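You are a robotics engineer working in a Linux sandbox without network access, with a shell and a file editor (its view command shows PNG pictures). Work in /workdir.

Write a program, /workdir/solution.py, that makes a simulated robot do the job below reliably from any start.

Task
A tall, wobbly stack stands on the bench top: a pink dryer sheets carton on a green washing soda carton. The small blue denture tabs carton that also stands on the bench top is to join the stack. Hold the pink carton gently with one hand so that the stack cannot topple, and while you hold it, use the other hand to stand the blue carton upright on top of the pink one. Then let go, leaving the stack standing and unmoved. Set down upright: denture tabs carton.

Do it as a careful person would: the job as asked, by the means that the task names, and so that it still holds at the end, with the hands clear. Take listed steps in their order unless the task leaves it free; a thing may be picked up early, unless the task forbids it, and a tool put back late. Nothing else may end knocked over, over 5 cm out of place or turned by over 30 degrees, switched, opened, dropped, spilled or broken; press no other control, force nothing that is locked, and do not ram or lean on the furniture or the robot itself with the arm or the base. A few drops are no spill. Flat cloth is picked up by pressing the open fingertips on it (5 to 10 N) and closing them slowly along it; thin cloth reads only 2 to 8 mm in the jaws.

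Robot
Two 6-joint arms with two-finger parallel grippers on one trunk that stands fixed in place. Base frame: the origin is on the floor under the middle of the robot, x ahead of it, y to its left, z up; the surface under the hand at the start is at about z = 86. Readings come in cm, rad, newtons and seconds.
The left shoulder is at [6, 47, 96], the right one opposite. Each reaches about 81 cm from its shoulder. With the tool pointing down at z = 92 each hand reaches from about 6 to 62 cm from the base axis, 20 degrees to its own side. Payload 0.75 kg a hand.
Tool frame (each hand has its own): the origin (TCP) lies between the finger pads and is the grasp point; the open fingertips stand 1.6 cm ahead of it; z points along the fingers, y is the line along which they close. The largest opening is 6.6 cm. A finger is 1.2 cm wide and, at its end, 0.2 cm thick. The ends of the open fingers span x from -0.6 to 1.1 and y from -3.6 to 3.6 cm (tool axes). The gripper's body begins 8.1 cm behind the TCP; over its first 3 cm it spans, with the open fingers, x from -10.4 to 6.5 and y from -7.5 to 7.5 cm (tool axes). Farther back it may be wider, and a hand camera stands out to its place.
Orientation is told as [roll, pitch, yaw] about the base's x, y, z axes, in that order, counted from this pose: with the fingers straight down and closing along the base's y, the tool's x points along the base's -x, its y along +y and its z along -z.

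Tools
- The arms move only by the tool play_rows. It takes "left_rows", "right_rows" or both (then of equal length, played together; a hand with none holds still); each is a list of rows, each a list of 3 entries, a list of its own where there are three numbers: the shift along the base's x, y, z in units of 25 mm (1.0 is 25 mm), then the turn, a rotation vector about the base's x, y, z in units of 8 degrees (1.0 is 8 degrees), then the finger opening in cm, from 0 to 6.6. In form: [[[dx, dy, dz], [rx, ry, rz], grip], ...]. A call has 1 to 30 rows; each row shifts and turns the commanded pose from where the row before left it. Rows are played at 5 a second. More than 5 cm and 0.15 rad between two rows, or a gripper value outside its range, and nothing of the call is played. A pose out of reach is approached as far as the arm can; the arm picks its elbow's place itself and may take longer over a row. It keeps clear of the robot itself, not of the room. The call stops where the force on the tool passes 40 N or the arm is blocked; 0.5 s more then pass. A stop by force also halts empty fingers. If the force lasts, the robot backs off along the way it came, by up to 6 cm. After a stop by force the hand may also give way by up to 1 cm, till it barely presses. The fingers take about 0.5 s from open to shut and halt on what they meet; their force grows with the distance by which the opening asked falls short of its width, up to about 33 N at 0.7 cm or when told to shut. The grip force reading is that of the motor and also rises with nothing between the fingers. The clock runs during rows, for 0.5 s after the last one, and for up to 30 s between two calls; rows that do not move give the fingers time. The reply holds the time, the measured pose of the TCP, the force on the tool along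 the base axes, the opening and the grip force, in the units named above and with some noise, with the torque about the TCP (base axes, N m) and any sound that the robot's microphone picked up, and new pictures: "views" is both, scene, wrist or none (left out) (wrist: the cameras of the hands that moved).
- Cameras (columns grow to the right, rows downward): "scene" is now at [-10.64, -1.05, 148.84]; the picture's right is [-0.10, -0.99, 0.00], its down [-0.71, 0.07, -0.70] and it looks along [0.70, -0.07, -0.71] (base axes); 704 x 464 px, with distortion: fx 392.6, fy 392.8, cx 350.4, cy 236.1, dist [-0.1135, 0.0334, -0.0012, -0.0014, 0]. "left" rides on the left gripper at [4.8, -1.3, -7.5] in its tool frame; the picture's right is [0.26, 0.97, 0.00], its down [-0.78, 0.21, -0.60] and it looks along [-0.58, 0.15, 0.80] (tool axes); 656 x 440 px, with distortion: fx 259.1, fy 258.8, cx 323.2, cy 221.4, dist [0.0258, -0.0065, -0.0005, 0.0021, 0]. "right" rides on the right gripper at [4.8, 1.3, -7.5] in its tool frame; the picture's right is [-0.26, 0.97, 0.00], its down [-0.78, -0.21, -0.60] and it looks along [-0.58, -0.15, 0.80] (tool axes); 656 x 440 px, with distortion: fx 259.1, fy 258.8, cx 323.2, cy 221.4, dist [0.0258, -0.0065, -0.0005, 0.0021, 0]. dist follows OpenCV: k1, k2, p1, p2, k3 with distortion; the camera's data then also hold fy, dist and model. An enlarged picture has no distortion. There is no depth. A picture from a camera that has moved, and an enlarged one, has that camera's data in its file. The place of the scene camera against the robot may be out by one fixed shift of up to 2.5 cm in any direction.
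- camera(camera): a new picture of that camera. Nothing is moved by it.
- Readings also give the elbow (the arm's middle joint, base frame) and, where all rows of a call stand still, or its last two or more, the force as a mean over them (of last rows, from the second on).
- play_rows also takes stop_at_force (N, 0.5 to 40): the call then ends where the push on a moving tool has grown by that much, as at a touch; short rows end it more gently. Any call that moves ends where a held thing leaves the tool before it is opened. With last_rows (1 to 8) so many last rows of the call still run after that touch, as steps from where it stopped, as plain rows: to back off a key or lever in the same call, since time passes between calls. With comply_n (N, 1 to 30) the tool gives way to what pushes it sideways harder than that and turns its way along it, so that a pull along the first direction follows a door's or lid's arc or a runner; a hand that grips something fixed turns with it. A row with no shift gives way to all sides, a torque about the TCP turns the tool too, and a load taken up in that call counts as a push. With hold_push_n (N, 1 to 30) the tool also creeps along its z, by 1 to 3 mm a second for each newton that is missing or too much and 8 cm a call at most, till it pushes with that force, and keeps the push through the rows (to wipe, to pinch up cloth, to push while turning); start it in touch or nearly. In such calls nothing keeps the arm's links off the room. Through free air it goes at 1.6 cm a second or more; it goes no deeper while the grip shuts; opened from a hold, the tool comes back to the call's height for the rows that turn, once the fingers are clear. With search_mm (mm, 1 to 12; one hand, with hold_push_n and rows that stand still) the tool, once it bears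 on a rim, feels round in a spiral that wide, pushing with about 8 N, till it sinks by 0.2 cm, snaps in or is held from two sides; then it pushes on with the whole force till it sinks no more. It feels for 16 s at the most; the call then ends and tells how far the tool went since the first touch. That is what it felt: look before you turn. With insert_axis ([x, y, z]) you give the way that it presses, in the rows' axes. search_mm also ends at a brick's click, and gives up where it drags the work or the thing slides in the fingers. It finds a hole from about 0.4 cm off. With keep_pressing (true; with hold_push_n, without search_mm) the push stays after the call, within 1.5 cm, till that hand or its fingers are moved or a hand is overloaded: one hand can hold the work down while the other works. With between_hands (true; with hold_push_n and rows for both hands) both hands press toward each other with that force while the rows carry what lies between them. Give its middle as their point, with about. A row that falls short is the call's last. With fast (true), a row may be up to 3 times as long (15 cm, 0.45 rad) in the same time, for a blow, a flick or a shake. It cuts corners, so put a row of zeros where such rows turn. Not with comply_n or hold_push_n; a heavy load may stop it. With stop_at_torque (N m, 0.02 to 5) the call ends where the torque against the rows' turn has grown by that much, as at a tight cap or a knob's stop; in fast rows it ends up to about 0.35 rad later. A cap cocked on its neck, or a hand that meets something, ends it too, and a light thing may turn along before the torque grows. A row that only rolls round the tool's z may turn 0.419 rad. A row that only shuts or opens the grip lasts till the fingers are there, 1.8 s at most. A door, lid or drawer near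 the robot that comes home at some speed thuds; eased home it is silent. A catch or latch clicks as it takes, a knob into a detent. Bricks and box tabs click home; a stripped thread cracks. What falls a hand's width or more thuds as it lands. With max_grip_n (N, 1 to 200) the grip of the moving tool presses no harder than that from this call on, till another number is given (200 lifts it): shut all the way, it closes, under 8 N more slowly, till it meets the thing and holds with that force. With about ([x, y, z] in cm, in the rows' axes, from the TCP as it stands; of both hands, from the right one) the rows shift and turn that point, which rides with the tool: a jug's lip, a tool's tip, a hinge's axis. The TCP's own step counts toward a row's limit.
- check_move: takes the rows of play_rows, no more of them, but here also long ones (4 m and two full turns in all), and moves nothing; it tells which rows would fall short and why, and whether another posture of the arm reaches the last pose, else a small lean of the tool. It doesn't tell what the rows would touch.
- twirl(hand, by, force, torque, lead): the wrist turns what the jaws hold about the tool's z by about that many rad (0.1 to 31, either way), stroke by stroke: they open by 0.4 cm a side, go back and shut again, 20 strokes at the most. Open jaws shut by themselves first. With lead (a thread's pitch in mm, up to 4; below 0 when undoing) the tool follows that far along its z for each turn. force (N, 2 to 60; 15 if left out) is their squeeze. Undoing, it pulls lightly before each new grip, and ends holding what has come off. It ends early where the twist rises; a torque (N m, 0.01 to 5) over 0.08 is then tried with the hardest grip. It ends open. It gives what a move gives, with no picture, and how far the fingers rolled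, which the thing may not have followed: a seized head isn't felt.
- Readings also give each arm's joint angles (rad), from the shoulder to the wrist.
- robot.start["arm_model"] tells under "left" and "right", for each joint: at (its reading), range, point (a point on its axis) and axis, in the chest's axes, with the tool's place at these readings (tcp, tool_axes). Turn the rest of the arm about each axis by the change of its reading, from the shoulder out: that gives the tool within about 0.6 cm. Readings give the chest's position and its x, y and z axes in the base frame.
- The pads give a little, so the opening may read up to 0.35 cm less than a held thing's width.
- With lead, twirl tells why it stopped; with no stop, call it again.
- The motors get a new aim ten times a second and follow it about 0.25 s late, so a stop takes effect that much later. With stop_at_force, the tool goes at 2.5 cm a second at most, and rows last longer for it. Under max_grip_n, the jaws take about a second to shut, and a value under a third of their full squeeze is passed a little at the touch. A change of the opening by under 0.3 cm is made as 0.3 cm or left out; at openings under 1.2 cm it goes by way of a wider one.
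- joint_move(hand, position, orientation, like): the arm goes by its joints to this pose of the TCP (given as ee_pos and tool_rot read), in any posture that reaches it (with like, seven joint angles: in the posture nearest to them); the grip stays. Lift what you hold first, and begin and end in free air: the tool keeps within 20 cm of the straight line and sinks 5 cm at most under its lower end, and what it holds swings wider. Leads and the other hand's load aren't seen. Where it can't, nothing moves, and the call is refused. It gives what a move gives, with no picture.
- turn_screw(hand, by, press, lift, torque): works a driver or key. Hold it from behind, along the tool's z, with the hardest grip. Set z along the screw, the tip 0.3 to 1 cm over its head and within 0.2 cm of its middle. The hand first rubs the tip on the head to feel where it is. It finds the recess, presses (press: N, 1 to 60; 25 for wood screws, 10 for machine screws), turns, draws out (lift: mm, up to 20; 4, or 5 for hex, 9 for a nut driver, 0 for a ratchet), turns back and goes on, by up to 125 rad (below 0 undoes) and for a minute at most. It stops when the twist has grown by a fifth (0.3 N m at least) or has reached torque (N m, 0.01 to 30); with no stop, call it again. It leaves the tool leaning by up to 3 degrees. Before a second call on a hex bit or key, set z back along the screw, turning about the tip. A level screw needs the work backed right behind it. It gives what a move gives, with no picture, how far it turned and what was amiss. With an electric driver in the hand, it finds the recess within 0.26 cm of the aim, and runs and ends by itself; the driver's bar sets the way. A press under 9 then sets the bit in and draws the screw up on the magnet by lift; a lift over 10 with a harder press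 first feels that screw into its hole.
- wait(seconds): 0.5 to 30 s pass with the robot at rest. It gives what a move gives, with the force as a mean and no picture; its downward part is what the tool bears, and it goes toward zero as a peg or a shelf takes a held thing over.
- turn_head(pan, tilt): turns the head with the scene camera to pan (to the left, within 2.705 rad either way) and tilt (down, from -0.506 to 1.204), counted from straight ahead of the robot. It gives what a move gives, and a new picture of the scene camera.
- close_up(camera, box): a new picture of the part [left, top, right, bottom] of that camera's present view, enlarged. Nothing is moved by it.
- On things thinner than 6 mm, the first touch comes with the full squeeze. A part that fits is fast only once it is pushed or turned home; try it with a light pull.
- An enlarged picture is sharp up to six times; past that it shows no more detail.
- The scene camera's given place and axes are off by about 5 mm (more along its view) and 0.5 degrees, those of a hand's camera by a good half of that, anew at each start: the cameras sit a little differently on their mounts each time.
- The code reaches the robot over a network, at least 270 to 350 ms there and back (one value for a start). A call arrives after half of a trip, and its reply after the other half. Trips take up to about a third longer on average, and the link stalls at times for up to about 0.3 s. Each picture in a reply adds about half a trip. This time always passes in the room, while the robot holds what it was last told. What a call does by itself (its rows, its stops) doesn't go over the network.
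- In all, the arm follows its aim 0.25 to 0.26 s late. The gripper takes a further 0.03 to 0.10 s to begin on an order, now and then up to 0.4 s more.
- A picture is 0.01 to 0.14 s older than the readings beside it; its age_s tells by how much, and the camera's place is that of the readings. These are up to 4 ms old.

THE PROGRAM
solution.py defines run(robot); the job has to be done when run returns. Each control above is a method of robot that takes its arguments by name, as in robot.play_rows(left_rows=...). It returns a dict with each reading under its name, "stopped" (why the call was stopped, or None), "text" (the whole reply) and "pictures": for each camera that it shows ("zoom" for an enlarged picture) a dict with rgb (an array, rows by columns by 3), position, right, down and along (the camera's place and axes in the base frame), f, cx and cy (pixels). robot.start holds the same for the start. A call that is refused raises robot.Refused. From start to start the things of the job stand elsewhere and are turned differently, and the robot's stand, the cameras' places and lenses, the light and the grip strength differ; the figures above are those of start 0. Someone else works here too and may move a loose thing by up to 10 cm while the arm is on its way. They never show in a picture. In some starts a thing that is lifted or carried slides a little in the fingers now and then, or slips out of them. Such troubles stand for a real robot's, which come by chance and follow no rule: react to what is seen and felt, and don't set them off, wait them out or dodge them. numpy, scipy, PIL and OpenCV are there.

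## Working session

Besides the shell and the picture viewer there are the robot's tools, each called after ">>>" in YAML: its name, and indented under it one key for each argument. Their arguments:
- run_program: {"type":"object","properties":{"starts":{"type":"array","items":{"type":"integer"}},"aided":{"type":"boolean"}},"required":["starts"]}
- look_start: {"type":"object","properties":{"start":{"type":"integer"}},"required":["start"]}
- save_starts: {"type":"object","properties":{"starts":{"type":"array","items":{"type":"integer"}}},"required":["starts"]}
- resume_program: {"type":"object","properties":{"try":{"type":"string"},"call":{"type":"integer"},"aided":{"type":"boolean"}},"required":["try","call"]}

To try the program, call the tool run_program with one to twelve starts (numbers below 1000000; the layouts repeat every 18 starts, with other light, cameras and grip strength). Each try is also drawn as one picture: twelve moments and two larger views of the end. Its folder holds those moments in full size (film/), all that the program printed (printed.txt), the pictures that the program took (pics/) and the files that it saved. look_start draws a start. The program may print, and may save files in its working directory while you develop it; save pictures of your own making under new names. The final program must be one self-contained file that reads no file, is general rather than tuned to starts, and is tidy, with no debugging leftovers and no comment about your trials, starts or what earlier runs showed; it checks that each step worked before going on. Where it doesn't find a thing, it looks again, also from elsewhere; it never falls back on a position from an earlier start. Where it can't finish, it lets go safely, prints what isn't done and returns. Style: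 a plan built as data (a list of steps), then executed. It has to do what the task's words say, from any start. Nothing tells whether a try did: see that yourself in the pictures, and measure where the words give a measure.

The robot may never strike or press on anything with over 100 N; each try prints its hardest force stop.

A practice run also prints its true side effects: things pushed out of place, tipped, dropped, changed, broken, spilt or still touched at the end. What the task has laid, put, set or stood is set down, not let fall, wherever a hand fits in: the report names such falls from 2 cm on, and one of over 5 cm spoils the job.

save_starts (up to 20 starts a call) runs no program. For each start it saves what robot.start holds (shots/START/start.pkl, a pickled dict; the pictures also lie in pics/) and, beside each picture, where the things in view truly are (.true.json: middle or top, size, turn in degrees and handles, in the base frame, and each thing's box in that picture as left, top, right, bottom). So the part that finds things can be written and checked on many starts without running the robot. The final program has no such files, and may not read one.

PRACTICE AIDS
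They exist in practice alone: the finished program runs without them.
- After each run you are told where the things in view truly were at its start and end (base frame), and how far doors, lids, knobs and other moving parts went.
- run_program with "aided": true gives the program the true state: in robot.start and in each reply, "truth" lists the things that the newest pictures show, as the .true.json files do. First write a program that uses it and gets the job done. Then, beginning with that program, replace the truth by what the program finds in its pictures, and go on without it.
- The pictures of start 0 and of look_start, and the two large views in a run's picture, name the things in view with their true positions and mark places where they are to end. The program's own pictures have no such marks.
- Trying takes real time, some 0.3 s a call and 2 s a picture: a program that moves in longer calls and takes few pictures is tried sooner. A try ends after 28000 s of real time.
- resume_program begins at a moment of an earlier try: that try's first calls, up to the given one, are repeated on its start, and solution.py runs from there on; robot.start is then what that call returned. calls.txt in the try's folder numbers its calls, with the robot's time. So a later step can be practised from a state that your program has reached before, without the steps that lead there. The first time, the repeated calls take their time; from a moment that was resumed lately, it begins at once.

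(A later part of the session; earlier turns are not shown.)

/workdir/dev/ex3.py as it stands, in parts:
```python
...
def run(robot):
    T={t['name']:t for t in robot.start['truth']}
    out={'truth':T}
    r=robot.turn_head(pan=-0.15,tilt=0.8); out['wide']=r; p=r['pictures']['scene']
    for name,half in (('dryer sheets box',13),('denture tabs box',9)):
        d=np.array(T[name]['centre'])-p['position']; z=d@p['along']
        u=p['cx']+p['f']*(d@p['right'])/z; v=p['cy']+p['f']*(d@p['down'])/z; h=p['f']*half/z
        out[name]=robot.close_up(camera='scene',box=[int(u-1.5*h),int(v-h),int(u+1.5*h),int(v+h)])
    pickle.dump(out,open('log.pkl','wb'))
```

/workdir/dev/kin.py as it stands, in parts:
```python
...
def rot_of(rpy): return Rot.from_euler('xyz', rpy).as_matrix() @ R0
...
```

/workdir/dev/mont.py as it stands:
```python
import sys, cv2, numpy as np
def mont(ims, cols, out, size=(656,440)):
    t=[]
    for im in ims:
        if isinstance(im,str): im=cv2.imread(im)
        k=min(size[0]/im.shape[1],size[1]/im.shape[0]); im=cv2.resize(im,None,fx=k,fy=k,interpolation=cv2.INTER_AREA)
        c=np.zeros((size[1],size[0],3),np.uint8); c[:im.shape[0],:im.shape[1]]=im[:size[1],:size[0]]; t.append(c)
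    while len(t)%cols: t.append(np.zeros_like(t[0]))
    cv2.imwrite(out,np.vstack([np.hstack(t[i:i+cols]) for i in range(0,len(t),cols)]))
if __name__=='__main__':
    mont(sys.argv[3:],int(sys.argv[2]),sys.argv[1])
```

```bash
cd /workdir/dev
cat > t3.py <<'EOF'
from kin import *
import pickle, cv2
from mont import mont
ims=[]
for s in (1,2,4,5,9,14,15,17):
    d=pickle.load(open(f'../runs/005_start{s}/log.pkl','rb'))
    for n in ('denture tabs box',): ims.append(d[n]['pictures']['zoom']['rgb'][:,120:584,::-1])
mont(ims,4,'../v/a.png',(400,400))
for s in (1,2,4,5,9,14,15,17):
    d=pickle.load(open(f'../runs/005_start{s}/log.pkl','rb'))
    o=[]
    for n,lo,hi in (('denture tabs box',190,260),('dryer sheets box',315,355),('dryer sheets box',90,160)):
        im=d[n]['pictures']['zoom']['rgb'][:,250:450]; hsv=cv2.cvtColor(im.astype(np.float32)/255,cv2.COLOR_RGB2HSV).reshape(-1,3)
        k=(hsv[:,0]>lo)&(hsv[:,0]<hi)&(hsv[:,1]>0.2); o.append(str(np.percentile(hsv[k],[20,50,80],axis=0).T.round(2).tolist()))
    print(s,*[np.round(eval(x),2).tolist() for x in o])
EOF
python3 t3.py
```

```text
1 [[216.88, 217.59, 219.73], [0.42, 0.68, 0.75], [0.4, 0.47, 0.52]] [[338.57, 344.32, 345.94], [0.3, 0.44, 0.45], [0.53, 0.76, 0.78]] [[106.82, 113.6, 115.14], [0.47, 0.61, 0.63], [0.46, 0.48, 0.49]]
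2 [[218.51, 218.98, 220.69], [0.45, 0.78, 0.79], [0.61, 0.67, 0.69]] [[326.56, 327.43, 328.46], [0.32, 0.36, 0.37], [0.82, 0.84, 0.85]] [[122.05, 123.3, 124.5], [0.48, 0.57, 0.58], [0.58, 0.6, 0.62]]
4 [[217.78, 218.82, 220.34], [0.49, 0.74, 0.8], [0.33, 0.51, 0.56]] [[335.45, 336.87, 338.05], [0.36, 0.44, 0.45], [0.62, 0.71, 0.72]] [[117.89, 120.0, 121.82], [0.45, 0.59, 0.62], [0.42, 0.44, 0.46]]
5 [[220.0, 220.88, 222.2], [0.54, 0.77, 0.88], [0.48, 0.51, 0.59]] [[323.39, 324.62, 325.82], [0.38, 0.4, 0.41], [0.72, 0.75, 0.76]] [[125.53, 126.84, 128.35], [0.52, 0.6, 0.62], [0.49, 0.51, 0.52]]
9 [[217.12, 218.26, 218.85], [0.53, 0.77, 0.8], [0.62, 0.68, 0.71]] [[326.84, 327.63, 328.42], [0.3, 0.34, 0.35], [0.85, 0.87, 0.89]] [[121.94, 123.12, 124.38], [0.52, 0.58, 0.59], [0.61, 0.64, 0.65]]
14 [[218.08, 218.95, 221.01], [0.44, 0.71, 0.75], [0.49, 0.54, 0.55]] [[337.68, 340.47, 341.86], [0.29, 0.39, 0.4], [0.58, 0.83, 0.85]] [[110.77, 114.48, 115.81], [0.46, 0.58, 0.6], [0.55, 0.56, 0.58]]
15 [[217.04, 218.23, 220.29], [0.48, 0.72, 0.77], [0.37, 0.59, 0.66]] [[335.86, 336.98, 338.1], [0.33, 0.41, 0.42], [0.69, 0.8, 0.81]] [[117.65, 119.28, 120.74], [0.5, 0.58, 0.6], [0.51, 0.54, 0.55]]
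17 [[219.16, 220.0, 221.25], [0.54, 0.78, 0.84], [0.35, 0.37, 0.5]] [[334.91, 335.84, 336.75], [0.38, 0.45, 0.46], [0.63, 0.67, 0.68]] [[120.94, 122.26, 123.69], [0.58, 0.61, 0.62], [0.38, 0.41, 0.42]]
```

View /workdir/v/a.png

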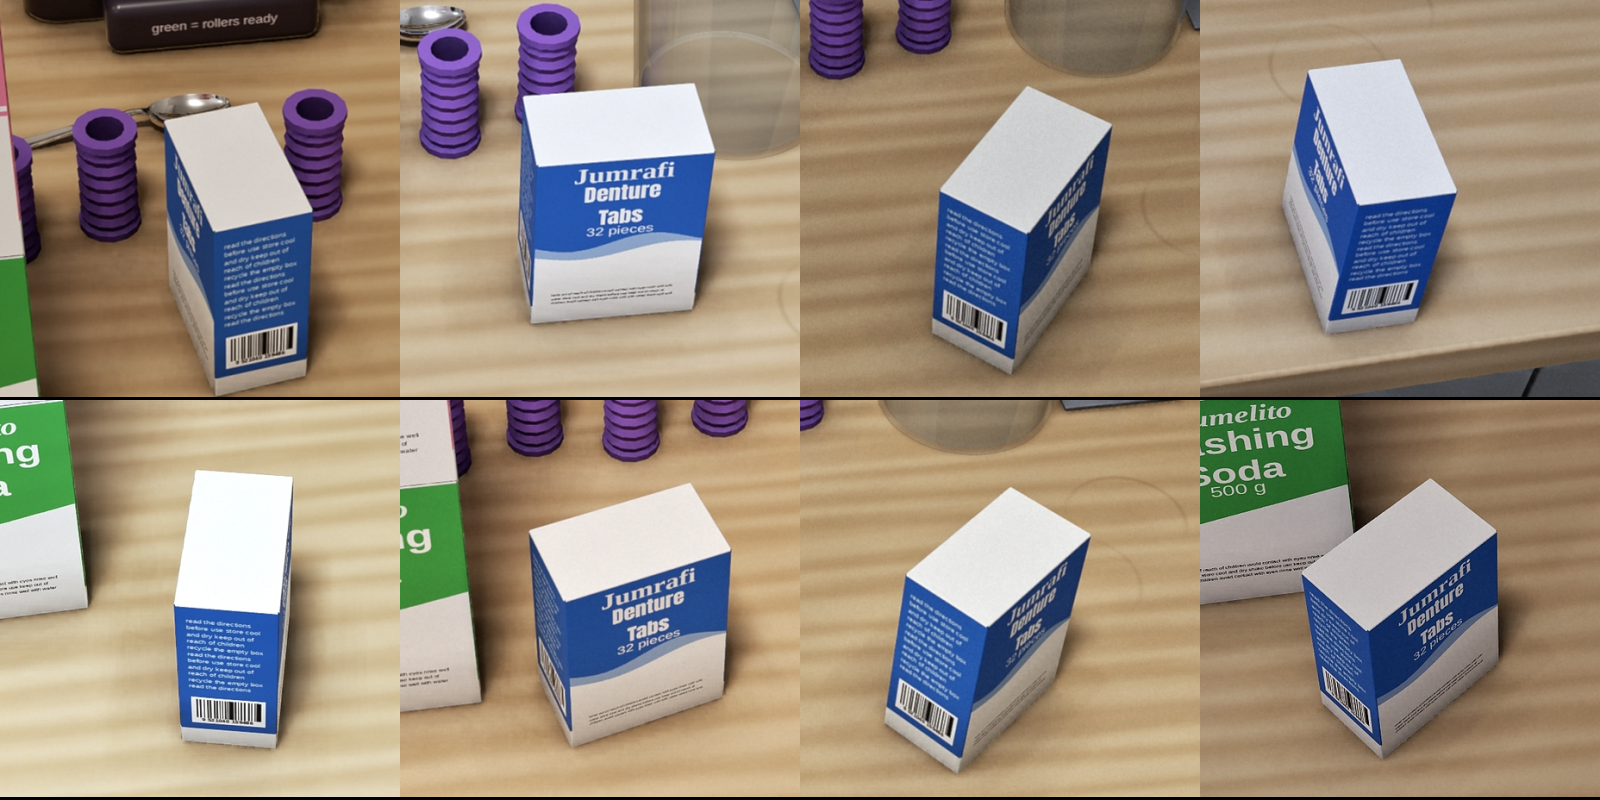

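```bash
cd /workdir/dev && cat > p1_base.py <<'EOF'
"""Stand the blue denture tabs carton on the stack while the other hand steadies the pink carton.

Lengths are in cm and angles in rad; poses are 4 x 4 matrices in the base frame.
"""
import itertools
from collections import namedtuple

import cv2
import numpy as np
from scipy.optimize import least_squares
from scipy.spatial.transform import Rotation

DEG = np.pi / 180
BENCH_Z = 86.0
OPEN = 6.6
UP = np.array([0.0, 0.0, 1.0])
TOOL_DOWN = np.diag([-1.0, 1.0, -1.0])


class Trouble(Exception):
    """A step did not have its intended result."""


# ---------------------------------------------------------------- poses

def unit(v):
    return v / np.maximum(np.linalg.norm(v, axis=-1, keepdims=True), 1e-9)


def ramp(x, zero, one):
    return np.clip((x - zero) / (one - zero), 0.0, 1.0)


def wrap(angle):
    return (angle + np.pi) % (2 * np.pi) - np.pi


def turn(vector):
    return Rotation.from_rotvec(vector).as_matrix()


def turn_between(a, b):
    """The rotation vector, in base axes, that takes pose a to pose b."""
    return Rotation.from_matrix(b[:3, :3] @ a[:3, :3].T).as_rotvec()


def pose(place=(0, 0, 0), axes=np.eye(3)):
    out = np.eye(4)
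    out[:3, :3], out[:3, 3] = axes, place
    return out


def inverse(a):
    return pose(-a[:3, :3].T @ a[:3, 3], a[:3, :3].T)


def carry(a, points):
    return points @ a[:3, :3].T + a[:3, 3]


def nudged(a, shift=(0, 0, 0), vector=(0, 0, 0)):
    """Pose a, shifted along the base axes and turned about its own origin."""
    return pose(a[:3, 3] + shift, turn(vector) @ a[:3, :3])


def blend(a, b, share):
    return nudged(a, (b[:3, 3] - a[:3, 3]) * share, turn_between(a, b) * share)


def standing(place, yaw):
    return pose(place, turn(UP * yaw))


def yaw_of(a):
    return np.arctan2(a[1, 0], a[0, 0])


def tilt_of(a):
    return np.arccos(np.clip(a[2, 2], -1, 1))


def apart(a, b):
    return np.linalg.norm(a[:3, 3] - b[:3, 3])


def facing(box, direction):
    """Of the two equal ways to name an upright carton's pose, the one whose x runs along direction."""
    return box if box[:3, 0] @ direction >= 0 else box @ standing((0, 0, 0), np.pi)

EOF
cat > p2_vision.py <<'EOF'

# ---------------------------------------------------------------- seeing cartons

INK, CARD, MIXED = 1, 0, -1


class Carton:
    """A carton's shape and print. Its x runs along the broad faces, y across them, z up."""

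    STRIP = 0.09
    BROAD_INK, BROAD_CARD = 0.56, 0.36

    def __init__(self, name, size, hue, hue_slack, saturation):
        self.name, self.half = name, np.array(size) / 2
        self.hue, self.hue_slack, self.saturation = hue, hue_slack, saturation
        self.spots = self._spots()
        self.rims = self._rims()

    def _print_at(self, axis, point):
        height = (point[2] / self.half[2] + 1) / 2
        if axis == 0:
            return INK if height > self.STRIP else CARD
        if axis == 1 and height > self.BROAD_CARD:
            return INK if height > self.BROAD_INK else MIXED
        return CARD

    def _spots(self):
        """Points spread over the faces, with their normals and what is printed there."""
        rows = []
        for axis, sign in itertools.product(range(3), (-1, 1)):
            normal = sign * np.eye(3)[axis]
            others = [k for k in range(3) if k != axis]
            grids = [np.linspace(-0.88, 0.88, int(2 * self.half[k])) for k in others]
            for shares in itertools.product(*grids):
                point = normal * self.half
                point[others] = self.half[others] * shares
                rows.append((point, normal, self._print_at(axis, point)))
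        return [np.array(column) for column in zip(*rows)]

    def _rims(self):
        """Points on each face's border: tangent, way inward, own and neighbour normal and print."""
        rows = []
        for axis, across in itertools.permutations(range(3), 2):
            run = 3 - axis - across
            tangent = np.eye(3)[run]
            for sign, end in itertools.product((-1, 1), repeat=2):
                normal, beyond = sign * np.eye(3)[axis], end * np.eye(3)[across]
                for share in np.linspace(-0.92, 0.92, max(12, int(4 * self.half[run]))):
                    point = (normal + beyond + share * tangent) * self.half
                    rows.append((point, tangent, -beyond, normal, beyond,
                                 self._print_at(axis, point), self._print_at(across, point)))
                    if axis == 0 and across == 2 and end < 0:
                        above = point + UP * 2 * self.half[2] * self.STRIP
                        rows.append((above, tangent, UP, normal, normal, INK, CARD))
        return [np.array(column) for column in zip(*rows)]


PINK = Carton("pink carton", (10.5, 5.5, 15.0), hue=335, hue_slack=30, saturation=0.22)
GREEN = Carton("green carton", (10.5, 5.5, 15.0), hue=120, hue_slack=40, saturation=0.35)
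BLUE = Carton("blue carton", (7.8, 4.5, 10.5), hue=220, hue_slack=22, saturation=0.38)

Sighting = namedtuple("Sighting", "pose support match")


class View:
    """One picture, with its camera and the part of it that the fingers hide."""

    def __init__(self, picture, camera=None):
        self.rgb = cv2.GaussianBlur(np.asarray(picture["rgb"], np.float32) / 255, (0, 0), 0.8)
        self.hsv = cv2.cvtColor(self.rgb, cv2.COLOR_RGB2HSV)
        self.size = np.array(self.rgb.shape[1::-1])
        self.focal = np.array([picture["f"], picture.get("fy", picture["f"])])
        self.centre = np.array([picture["cx"], picture["cy"]])
        self.dist = np.array(picture.get("dist", np.zeros(5)), float)
        self.camera = self.stated_camera(picture) if camera is None else camera
        self.free = np.ones(self.rgb.shape[:2], np.float32)

    @staticmethod
    def stated_camera(picture):
        axes = np.column_stack([picture["right"], picture["down"], picture["along"]])
        return pose(picture["position"], Rotation.from_matrix(axes).as_matrix())

    def pixels(self, points):
        local = (points - self.camera[:3, 3]) @ self.camera[:3, :3]
        depth = np.maximum(local[..., 2], 0.3)
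        x, y = np.clip(local[..., 0] / depth, -2, 2), np.clip(local[..., 1] / depth, -2, 2)
        k1, k2, p1, p2, k3 = self.dist
        r2 = x * x + y * y
        radial = 1 + r2 * (k1 + r2 * (k2 + r2 * k3))
        bent = np.stack([x * radial + 2 * p1 * x * y + p2 * (r2 + 2 * x * x),
                         y * radial + 2 * p2 * x * y + p1 * (r2 + 2 * y * y)], -1)
        return bent * self.focal + self.centre

    def at_height(self, pixel, z):
        """The point of the level plane z that shows at this pixel."""
        flat = ((np.array(pixel) - self.centre) / self.focal).reshape(1, 1, 2)
        ray = self.camera[:3, :3] @ np.append(cv2.undistortPoints(flat, np.eye(3), self.dist), 1)
        return self.camera[:3, 3] + ray * (z - self.camera[2, 3]) / min(ray[2], -0.05)

    @staticmethod
    def read(layer, pixels):
        """A layer's values at rows of pixels; zero outside the picture."""
        pixels = pixels.astype(np.float32)
        return cv2.remap(layer, pixels[..., 0], pixels[..., 1], cv2.INTER_LINEAR)

    def ink(self, carton):
        """How much each pixel looks like the carton's colour, from 0 to 1."""
        hue, saturation, value = cv2.split(self.hsv)
        off = np.abs((hue - carton.hue + 180) % 360 - 180)
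        return (ramp(off, carton.hue_slack, 0.6 * carton.hue_slack) * ramp(value * saturation, 0.04, 0.08)
                * ramp(saturation, 0.6 * carton.saturation, 1.2 * carton.saturation))

    def card(self):
        """How much each pixel looks like bare white card, from 0 to 1."""
        return ramp(self.hsv[..., 1], 0.45, 0.05) * ramp(self.hsv[..., 2], 0.12, 0.3)

    def edges(self, points, tangents, inward, likeness, reach):
        """Seek across projected edges for the step at which likeness falls off outward.

        Gives the edge pixels, their outward normals, and which were in view and which were found.
        """
        at = self.pixels(points)
        along = unit(self.pixels(points + 0.01 * tangents) - at)
        out = along[:, ::-1] * (1, -1)
        out *= np.where(((self.pixels(points + 0.01 * inward) - at) * out).sum(1) > 0, -1, 1)[:, None]
        steps = np.arange(-reach - 3, reach + 3.1, 0.5)
        line = at[:, None] + out[:, None] * steps[:, None]
        colour = sum(self.read(self.rgb, line + k * along[:, None]) for k in (-2, 0, 2)) / 3
        slope = np.linalg.norm(colour[:, 7:-5] - colour[:, 5:-7], axis=2)
        like, free = likeness(line), self.read(self.free, line) > 0.99
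        clear = free[:, :-12] & free[:, 12:]
        score = slope * ramp(like[:, :-12] - like[:, 12:], 0.1, 0.6) * clear
        score *= 1 - 0.5 * (steps[6:-6] / reach) ** 2
        each = np.arange(len(at))
        best = score.argmax(1)
        found = score[each, best] > 0.008
        for _ in range(3):
            best = np.clip(best, 1, slope.shape[1] - 2)
            best = best + np.argmax([slope[each, best + k] for k in (-1, 0, 1)], 0) - 1
        best = np.clip(best, 1, slope.shape[1] - 2)
        a, b, c = (slope[each, best + k] for k in (-1, 0, 1))
        offset = steps[6:-6][best] + 0.5 * np.clip(0.5 * (a - c) / np.minimum(a - 2 * b + c, -1e-6), -1, 1)
        shown = clear[:, clear.shape[1] // 2]
        return at + out * offset[:, None], out, shown, found & shown


class Finder:
    """Fits a carton's pose to one view: coarsely by its colours, then finely by its edges."""

    def __init__(self, view, carton):
        self.view, self.carton = view, carton
        self.ink, self.card = view.ink(carton), view.card()

    def layers(self, box):
        """Ink with its lettering closed over, and card, both softened to suit the carton's size."""
        per_cm = self.view.focal[0] / apart(box, self.view.camera)
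        side = 2 * int(np.clip(0.45 * per_cm, 1, 7)) + 1
        closed = cv2.morphologyEx(self.ink, cv2.MORPH_CLOSE, np.ones((side, side), np.uint8))
        return [cv2.GaussianBlur(layer, (0, 0), min(0.2 * per_cm, 5)) for layer in (closed, self.card)]

    def match(self, boxes, layers):
        """For each pose, how well the colours in the picture agree with it, 1 at best."""
        view, boxes = self.view, np.array(boxes)
        axes, places = boxes[:, :3, :3], boxes[:, None, :3, 3]
        eye = (view.camera[:3, 3] - places) @ axes

        def mean(layer, points, weights, blind):
            pixels = view.pixels(points @ axes.transpose(0, 2, 1) + places)
            weights = weights * view.read(view.free, pixels)
            return ((view.read(layer, pixels) * weights).sum(1) + 2 * blind) / (weights.sum(1) + 2)

        points, normals, printed = self.carton.spots
        shown = np.maximum((unit(eye - points) * normals).sum(2), 0)
        rim, _, _, own, other, own_print, _ = (column[::2] for column in self.carton.rims)
        border = (((eye - rim) * own).sum(2) > 0) & (((eye - rim) * other).sum(2) <= 0)
        sight = unit(rim - eye)
        away = unit(own + other - sight * (sight * (own + other)).sum(2, keepdims=True))
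        ink, card = layers
        return (0.75 * mean(ink, points, shown * (printed == INK), 0.3)
                + 0.25 * mean(card - ink, points, shown * (printed == CARD), 0.5)
                - 0.6 * mean(ink, rim + 0.7 * away, border * (own_print == INK), 0.2))

    def coarse(self, guess, spread):
        """Search round a guess; spread gives the likely error of its place and its turn."""
        layers, random = self.layers(guess), np.random.default_rng(0)
        middle, scatter = np.zeros(6), np.diag(np.square(spread))
        for _ in range(6):
            trials = random.multivariate_normal(middle, scatter, 160)
            trials[0] = middle
            boxes = np.tile(guess, (len(trials), 1, 1))
            boxes[:, :3, :3] = turn(trials[:, 3:]) @ guess[:3, :3]
            boxes[:, :3, 3] += trials[:, :3]
            scores = self.match(boxes, layers) - 0.003 * np.square(trials / spread).sum(1)
            best = trials[np.argsort(-scores)[:20]]
            middle, scatter = best.mean(0), 0.75 * np.cov(best.T) + 0.25 * scatter
        return nudged(guess, middle[:3], middle[3:])

    def _edges(self, box, reach):
        points, tangents, inward, own, other, own_print, other_print = self.carton.rims
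        sight = carry(inverse(box), self.view.camera[:3, 3]) - points
        two_tone = (own_print == INK) & (other_print == CARD)
        use = ((sight * own).sum(1) > 0) & (own_print != MIXED) & (((sight * other).sum(1) <= 0) | two_tone)
        inked, axes = own_print[use] == INK, box[:3, :3].T

        def likeness(line):
            return np.where(inked[:, None], self.view.read(self.ink, line), self.view.read(self.card, line))

        return (points[use], inked) + self.view.edges(
            carry(box, points[use]), tangents[use] @ axes, inward[use] @ axes, likeness, reach)

    def fine(self, box, guess, spread):
        """Pull a pose onto the edges in the picture, held loosely to the guess."""
        for reach in (12, 8, 5, 3, 2):
            points, inked, edge, out, shown, found = self._edges(box, reach)
            if found.sum() < 15:
                return Sighting(box, 0.0, 0.0)

            def misses(step):
                moved = nudged(box, step[:3], step[3:])
                gaps = ((self.view.pixels(carry(moved, points)) - edge) * out).sum(1) * found
                drift = np.concatenate([moved[:3, 3] - guess[:3, 3], turn_between(guess, moved)])
                return gaps, drift / spread

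            def softened(step):
                gaps, drift = misses(step)
                scale = reach / 4
                return np.concatenate([np.sign(gaps) * scale * np.sqrt(np.log1p((gaps / scale) ** 2)),
                                       0.5 * reach * drift])

            step = least_squares(softened, np.zeros(6), x_scale=[1, 1, 1, 0.1, 0.1, 0.1], max_nfev=12).x
            near = found & (np.abs(misses(step)[0]) < 1.2)
            box = nudged(box, step[:3], step[3:])
        weights = np.where(inked, 1.0, 0.5) * shown
        return Sighting(box, (weights * near).sum() / (weights.sum() + 5), self.match([box], self.layers(box))[0])

    def fit(self, guess, spread):
        spread = np.array(spread, float)
        return self.fine(self.coarse(guess, spread), guess, spread)

EOF
cat > dbg.py <<'EOF'
import sys,pickle
src=open('/workdir/dev/p1_base.py').read()+open('/workdir/dev/p2_vision.py').read()
exec(src)
from mont import mont
np.set_printoptions(precision=2,suppress=True,linewidth=200)
def draw(view,carton,box,im=None):
    im=(view.rgb[:,:,::-1]*255).astype(np.uint8).copy() if im is None else im
    f=Finder(view,carton); pts,inked,edge,out,shown,found=f._edges(box,2)
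    u=view.pixels(carry(box,pts)); g=np.abs(((u-edge)*out).sum(1))<1.2
    for a,s,fo,ok in zip(u,shown,found,g):
        cv2.circle(im,tuple(int(round(x)) for x in a),1,(0,255,0) if fo and ok else (0,0,255) if s else (255,0,255),-1)
    return im
def tpose(t): return standing(np.array(t['centre'])+[0,0,0.05*(t['size'][2]==10.5 and t['centre'][2]==91.2)],t['yaw']*DEG)
EOF
cat > t4.py <<'EOF'
from dbg import *
import time
ims=[]; faces={}
rng=np.random.default_rng(1)
for s in (1,2,4,5,9,14,15,17):
    d=pickle.load(open(f'../runs/005_start{s}/log.pkl','rb'))
    for n,c in (('denture tabs box',BLUE),('dryer sheets box',PINK)):
        v=View(d[n]['pictures']['zoom']); T=tpose(d['truth'][n]); t=time.time()
        S=Finder(v,c).fit(nudged(T,(0,0,0),(0,0,rng.normal()*0.1)),(2,2,2,0.015,0.015,0.2))
        print(s,c.name,S.pose[:3,3]-T[:3,3],turn_between(T,S.pose)/DEG,round(S.support,2),round(S.match,2),round(time.time()-t,2))
        if s in (1,9,17): ims.append(draw(v,c,S.pose))
        if s in (2,9,4):
            for ax in (0,1):
                sg=np.sign(carry(inverse(S.pose),v.camera[:3,3])[ax]); o=1-ax
                a,b=np.meshgrid(np.linspace(-1.1,1.1,220),np.linspace(1.1,-1.1,440)); P=np.zeros(a.shape+(3,)); P[...,ax]=sg; P[...,o]=a; P[...,2]=b
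                F=v.read(v.rgb,v.pixels(carry(S.pose,P*c.half))); 
                if (s,ax,c) in ((2,1,BLUE),(9,0,BLUE),(4,0,BLUE),(2,1,PINK)):
                    col=v.read(v.ink(c),v.pixels(carry(S.pose,P*c.half)))[:,25:32].mean(1); k=np.where(col>0.5)[0]; print('   ink from',((b[k[0],0]+1)/2).round(3),'to',((b[k[-1],0]+1)/2).round(3))
mont(ims,2,'../v/a.png')
EOF
python3 t4.py
```

```text
1 blue carton [-0.83 -1.37 -2.48] [-0.06 -0.28 -0.36] 0.82 0.78 0.15
1 pink carton [-1.34 -1.32 -1.96] [0.36 0.07 0.24] 0.63 0.88 0.22
2 blue carton [ 0.78 -0.67 -1.14] [-0.1  -0.79  0.02] 0.76 0.87 0.14
   ink from 0.997 to 0.494
2 pink carton [ 0.22 -0.65 -0.71] [ 0.34 -0.35  0.32] 0.67 0.96 0.21
   ink from 0.997 to 0.471
4 blue carton [ 0.05 -1.1  -2.71] [-0.26 -0.    0.54] 0.83 0.8 0.15
   ink from 0.997 to 0.118
4 pink carton [-0.4  -0.96 -2.38] [-0.18  0.5   0.38] 0.92 0.95 0.21
5 blue carton [ 0.84  1.   -1.13] [-0.14 -0.36  0.19] 0.84 0.82 0.13
5 pink carton [ 0.3   1.15 -0.71] [0.05 0.05 0.67] 0.8 0.93 0.22
9 blue carton [ 0.16 -1.64 -1.31] [-0.75 -0.32  0.28] 0.71 0.77 0.13
   ink from 0.997 to 0.115
9 pink carton [-0.21 -1.45 -1.08] [-0.6  -0.03  0.06] 0.89 0.96 0.23
14 blue carton [ 0.28 -1.28 -1.78] [-0.19 -0.15 -0.35] 0.75 0.82 0.14
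14 pink carton [-0.05 -1.26 -1.42] [-0.16  0.28 -0.13] 0.86 0.93 0.23
15 blue carton [-0.12  0.29 -2.08] [-0.16 -0.28  0.62] 0.84 0.8 0.14
15 pink carton [-0.37  0.42 -1.77] [ 0.08  0.3  -0.07] 0.89 0.91 0.22
17 blue carton [ 0.22 -0.04 -2.12] [ 0.33 -0.3   0.71] 0.87 0.86 0.15
17 pink carton [-0.15 -0.06 -1.71] [0.23 0.25 0.43] 0.91 0.95 0.23
```

View /workdir/v/a.png

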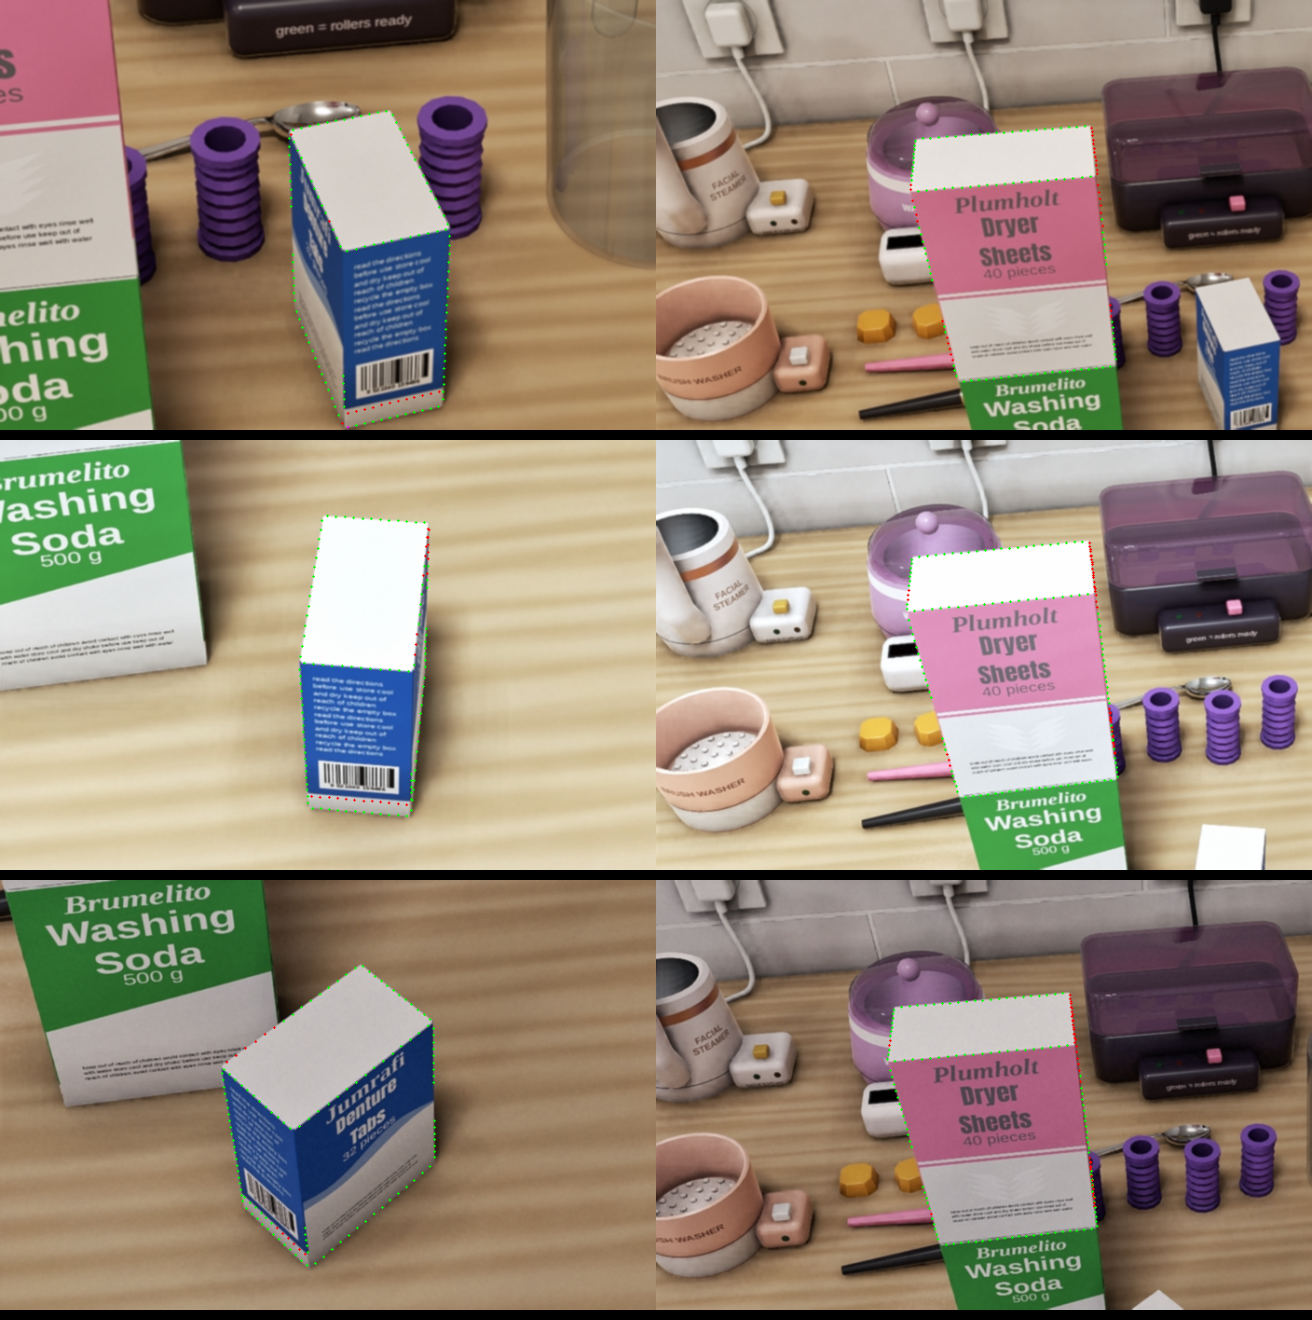

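```bash
cd /workdir/dev && sed -i 's/STRIP = 0.09/STRIP = 0.12/; s/BROAD_INK, BROAD_CARD = 0.56, 0.36/BROAD_INK, BROAD_CARD = 0.54, 0.42/' p2_vision.py && cat > t5.py <<'EOF'
from dbg import *
obs={BLUE:[],PINK:[]}
for s in (1,2,4,5,9,14,15,17):
    d=pickle.load(open(f'../runs/005_start{s}/log.pkl','rb')); e=[]
    for n,c in (('denture tabs box',BLUE),('dryer sheets box',PINK)):
        v=View(d[n]['pictures']['zoom']); T=tpose(d['truth'][n]); f=Finder(v,c)
        S=f.fit(T,(2,2,2,0.015,0.015,0.2)); e.append(S.pose[:3,3]-T[:3,3]); obs[c].append((v,T,S.pose,f._edges(S.pose,2)))
    print(s,e[0]-e[1])
# joint fit: one camera error per start, free sizes + strip + edge bias
def res(x):
    r=[]
    for i in range(8):
        E=x[9+6*i:15+6*i]
        for c,k,b in ((BLUE,x[0:3],x[6]),(PINK,np.r_[x[3:5],0],x[7])):
            v,T,_,(pts,inked,edge,out,shown,found)=obs[c][i]
            P=pts*(1+k/2/c.half); 
            strip=np.abs(pts[:,2]-c.half[2]*(2*c.STRIP-1))<1e-6; P[strip,2]+=x[8]
            T2=nudged(T,vector=(0,0,x[57+i])) if c is BLUE else T
            W=carry(T2,P); o=v.camera[:3,3]; W=(W-o)@turn(E[3:]).T+o+E[:3]
            r.append((((v.pixels(W)-edge)*out).sum(1)+b)*found)
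    return np.concatenate(r)
x0=np.zeros(65)
for i in range(8): x0[9+6*i:12+6*i]=obs[PINK][i][2][:3,3]-obs[PINK][i][1][:3,3]
sol=least_squares(res,x0,loss='cauchy',f_scale=0.5,x_scale='jac'); print(sol.x[:9].round(3).tolist(), np.median(np.abs(sol.fun[sol.fun!=0])))
EOF
python3 t5.py
```

```text
1 [ 0.45 -0.05 -0.46]
2 [ 0.55 -0.01 -0.42]
4 [ 0.39 -0.12 -0.27]
5 [ 0.51 -0.14 -0.39]
9 [ 0.32 -0.18 -0.18]
14 [ 0.32 -0.03 -0.35]
15 [ 0.2  -0.11 -0.26]
17 [ 0.32  0.04 -0.36]
[-0.0, -0.0, -0.0, -0.0, 0.0, 0.0, -0.0, -0.0, -0.0] 0.7942042005103112
```

```bash
cd /workdir/dev && sed -i "s/sol=least_squares(res,x0,loss='cauchy',f_scale=0.5,x_scale='jac')/x0=least_squares(lambda x:np.r_[res(x),0.01*x],x0,method='lm').x; sol=least_squares(lambda x:np.r_[res(x),0.01*x],x0,loss='soft_l1',f_scale=0.3)/" t5.py && python3 t5.py | tail -1
cat > t6.py <<'EOF'
from dbg import *
from kin import rot_of
ims=[]
def hand(r,side): return pose(r[side+'_ee_pos'],rot_of(r[side+'_tool_rot']))
for f,idx in (('003_start0',1),('004_start1',2),('004_start4',2)):
    LOG=pickle.load(open(f'../runs/{f}/log.pkl','rb'))
    T=tpose({t['name']:t for t in LOG[0][idx]['truth']}['dryer sheets box'])
    n=0
    for it in LOG[1:]:
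        r=it[idx]
        for side in ('left','right'):
            if side not in r['pictures'] or it[0].startswith('grip') or it[0] in('half','Rdn over'): continue
            if it[0]=='nudge':
                n+=1
                if n%4: continue
            v=View(r['pictures'][side]); S=Finder(v,PINK).fit(T,(2,2,2,0.07,0.07,0.07))
            H=hand(r,side); true=T@inverse(S.pose)@H
            print(f,f'{it[0]:8s}',side[0],'read',H[:3,3],'true-read',true[:3,3]-H[:3,3],turn_between(H,true)/DEG,round(S.support,2),round(S.match,2))
            if it[0] in ('far','10','R16'): ims.append(draw(v,PINK,S.pose))
mont(ims,2,'../v/a.png')
EOF
python3 t6.py
```

```text
[-0.016, -0.01, -0.056, -0.088, 0.042, -0.0, -0.369, 0.493, -0.084] 0.16461926164961965
003_start0 Ldn far  l read [ 40.83  22.19 115.59] true-read [-1.42 -1.15 -3.02] [ 3.08 -1.59 -0.41] 0.86 0.8
003_start0 Ldn 14   l read [ 40.8   14.02 109.99] true-read [-1.5  -1.53 -2.09] [ 4.42 -2.38 -1.28] 0.84 0.81
003_start0 Ldn 9    l read [ 40.64   9.08 109.49] true-read [-1.37 -1.5  -1.97] [ 4.72 -2.99 -1.06] 0.69 0.76
003_start0 Lup far  l read [ 41.33  21.92 119.06] true-read [-1.12 -1.09 -2.31] [ 5.83 -1.16 -2.41] 0.84 0.84
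003_start0 Lup 14   l read [ 40.82  14.2  112.11] true-read [-1.67 -1.06 -4.76] [ 4.47 -2.   -3.59] 0.63 0.72
003_start0 Lup 9    l read [ 40.69   9.24 111.57] true-read [-1.72 -1.22 -2.05] [ 5.18 -2.79 -3.44] 0.84 0.75
003_start0 nudge    l read [ 41.05   9.05 111.51] true-read [-1.73 -1.19 -1.98] [ 5.28 -2.77 -3.45] 0.85 0.76
003_start0 nudge    l read [ 41.33   8.97 111.62] true-read [-1.71 -1.21 -4.41] [ 5.68 -2.76 -3.69] 0.57 0.72
003_start0 nudge    l read [ 41.17   8.99 111.19] true-read [-1.74 -1.2  -4.44] [ 5.56 -2.77 -3.67] 0.52 0.7
003_start0 nudge    l read [ 40.89   8.9  110.74] true-read [-1.76 -1.17 -2.  ] [ 5.1  -2.73 -3.72] 0.82 0.74
003_start0 Rdn far  r read [ 41.   -22.05 123.57] true-read [-0.51  0.04 -0.28] [-2.43  4.48  1.33] 0.66 0.91
004_start1 far      l read [ 45.93  27.19 115.27] true-read [ 0.77  0.46 -0.11] [0.08 1.11 0.37] 0.92 0.81
004_start1 15       l read [ 46.05  20.03 110.07] true-read [ 0.4   0.32 -0.07] [0.91 1.18 1.26] 0.9 0.77
004_start1 step1    l read [ 44.11  19.28 109.96] true-read [ 0.25  0.23 -0.16] [0.77 1.18 2.04] 0.89 0.75
004_start1 step-1   l read [ 45.69  19.88 109.51] true-read [ 0.32  0.31 -0.1 ] [0.92 1.13 1.53] 0.91 0.77
004_start1 step1    l read [ 43.98  19.3  109.97] true-read [ 0.22  0.23 -0.26] [0.51 1.09 2.15] 0.91 0.76
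004_start1 step-1   l read [ 45.71  19.86 109.61] true-read [ 0.34  0.32 -0.09] [1.03 1.16 1.27] 0.9 0.76
004_start1 10       l read [ 45.91  15.03 109.41] true-read [ 0.2   0.27 -0.09] [1.13 1.27 2.3 ] 0.93 0.74
004_start1 Rfar     r read [ 46.08 -16.88 123.47] true-read [0.06 0.18 0.5 ] [ 0.99  4.49 -1.85] 0.69 0.77
004_start1 R16      r read [ 45.79 -11.15 113.89] true-read [ 0.3  -0.18  0.44] [ 0.85  4.92 -1.74] 0.88 0.83
004_start1 step1    r read [ 44.04 -10.43 113.42] true-read [0.34 0.13 0.85] [-0.95  5.61 -1.99] 0.86 0.79
004_start1 step-1   r read [ 45.68 -10.69 113.6 ] true-read [ 0.37 -0.24  0.37] [ 1.05  4.92 -1.33] 0.9 0.82
004_start1 step1    r read [ 44.06 -10.61 113.56] true-read [0.52 0.28 0.69] [ 0.    5.26 -1.48] 0.84 0.79
004_start4 far      l read [ 40.93  27.08 115.65] true-read [-1.98  0.03 -1.72] [ 0.67 -3.61  1.51] 0.86 0.71
004_start4 15       l read [ 41.01  20.08 110.13] true-read [-0.5  -0.07 -1.68] [-1.58 -4.55 -4.01] 0.77 0.79
004_start4 step1    l read [ 38.93  19.46 110.02] true-read [-0.51  0.11 -1.06] [ 1.   -4.1  -4.39] 0.71 0.76
004_start4 step-1   l read [ 40.65  19.87 109.73] true-read [-1.04  0.04 -1.12] [ 1.03 -3.76 -1.55] 0.79 0.78
004_start4 step1    l read [ 38.96  19.45 110.03] true-read [-0.49  0.12 -1.12] [ 0.67 -4.13 -4.43] 0.67 0.76
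004_start4 step-1   l read [ 40.67  19.91 109.77] true-read [-1.12  0.03 -1.04] [ 1.28 -3.76 -1.15] 0.79 0.78
004_start4 10       l read [ 40.72  15.08 109.52] true-read [-0.57  0.16 -1.01] [ 1.24 -4.26 -4.2 ] 0.91 0.77
004_start4 Rfar     r read [ 41.02 -17.1  123.54] true-read [-0.   -0.03  0.59] [0.41 3.09 1.32] 0.77 0.74
004_start4 R16      r read [ 40.93 -10.97 114.09] true-read [-0.18 -0.15  1.22] [-0.59  3.79 -0.27] 0.84 0.84
004_start4 step1    r read [ 38.84 -10.66 113.67] true-read [ 0.06 -0.38  1.  ] [0.69 3.59 0.79] 0.89 0.81
004_start4 step-1   r read [ 40.63 -10.92 113.65] true-read [-0.26 -0.11  1.22] [-0.5   3.8  -1.07] 0.91 0.82
004_start4 step1    r read [ 38.78 -10.63 113.69] true-read [ 0.08 -0.39  0.91] [1.07 3.58 0.8 ] 0.89 0.81
```

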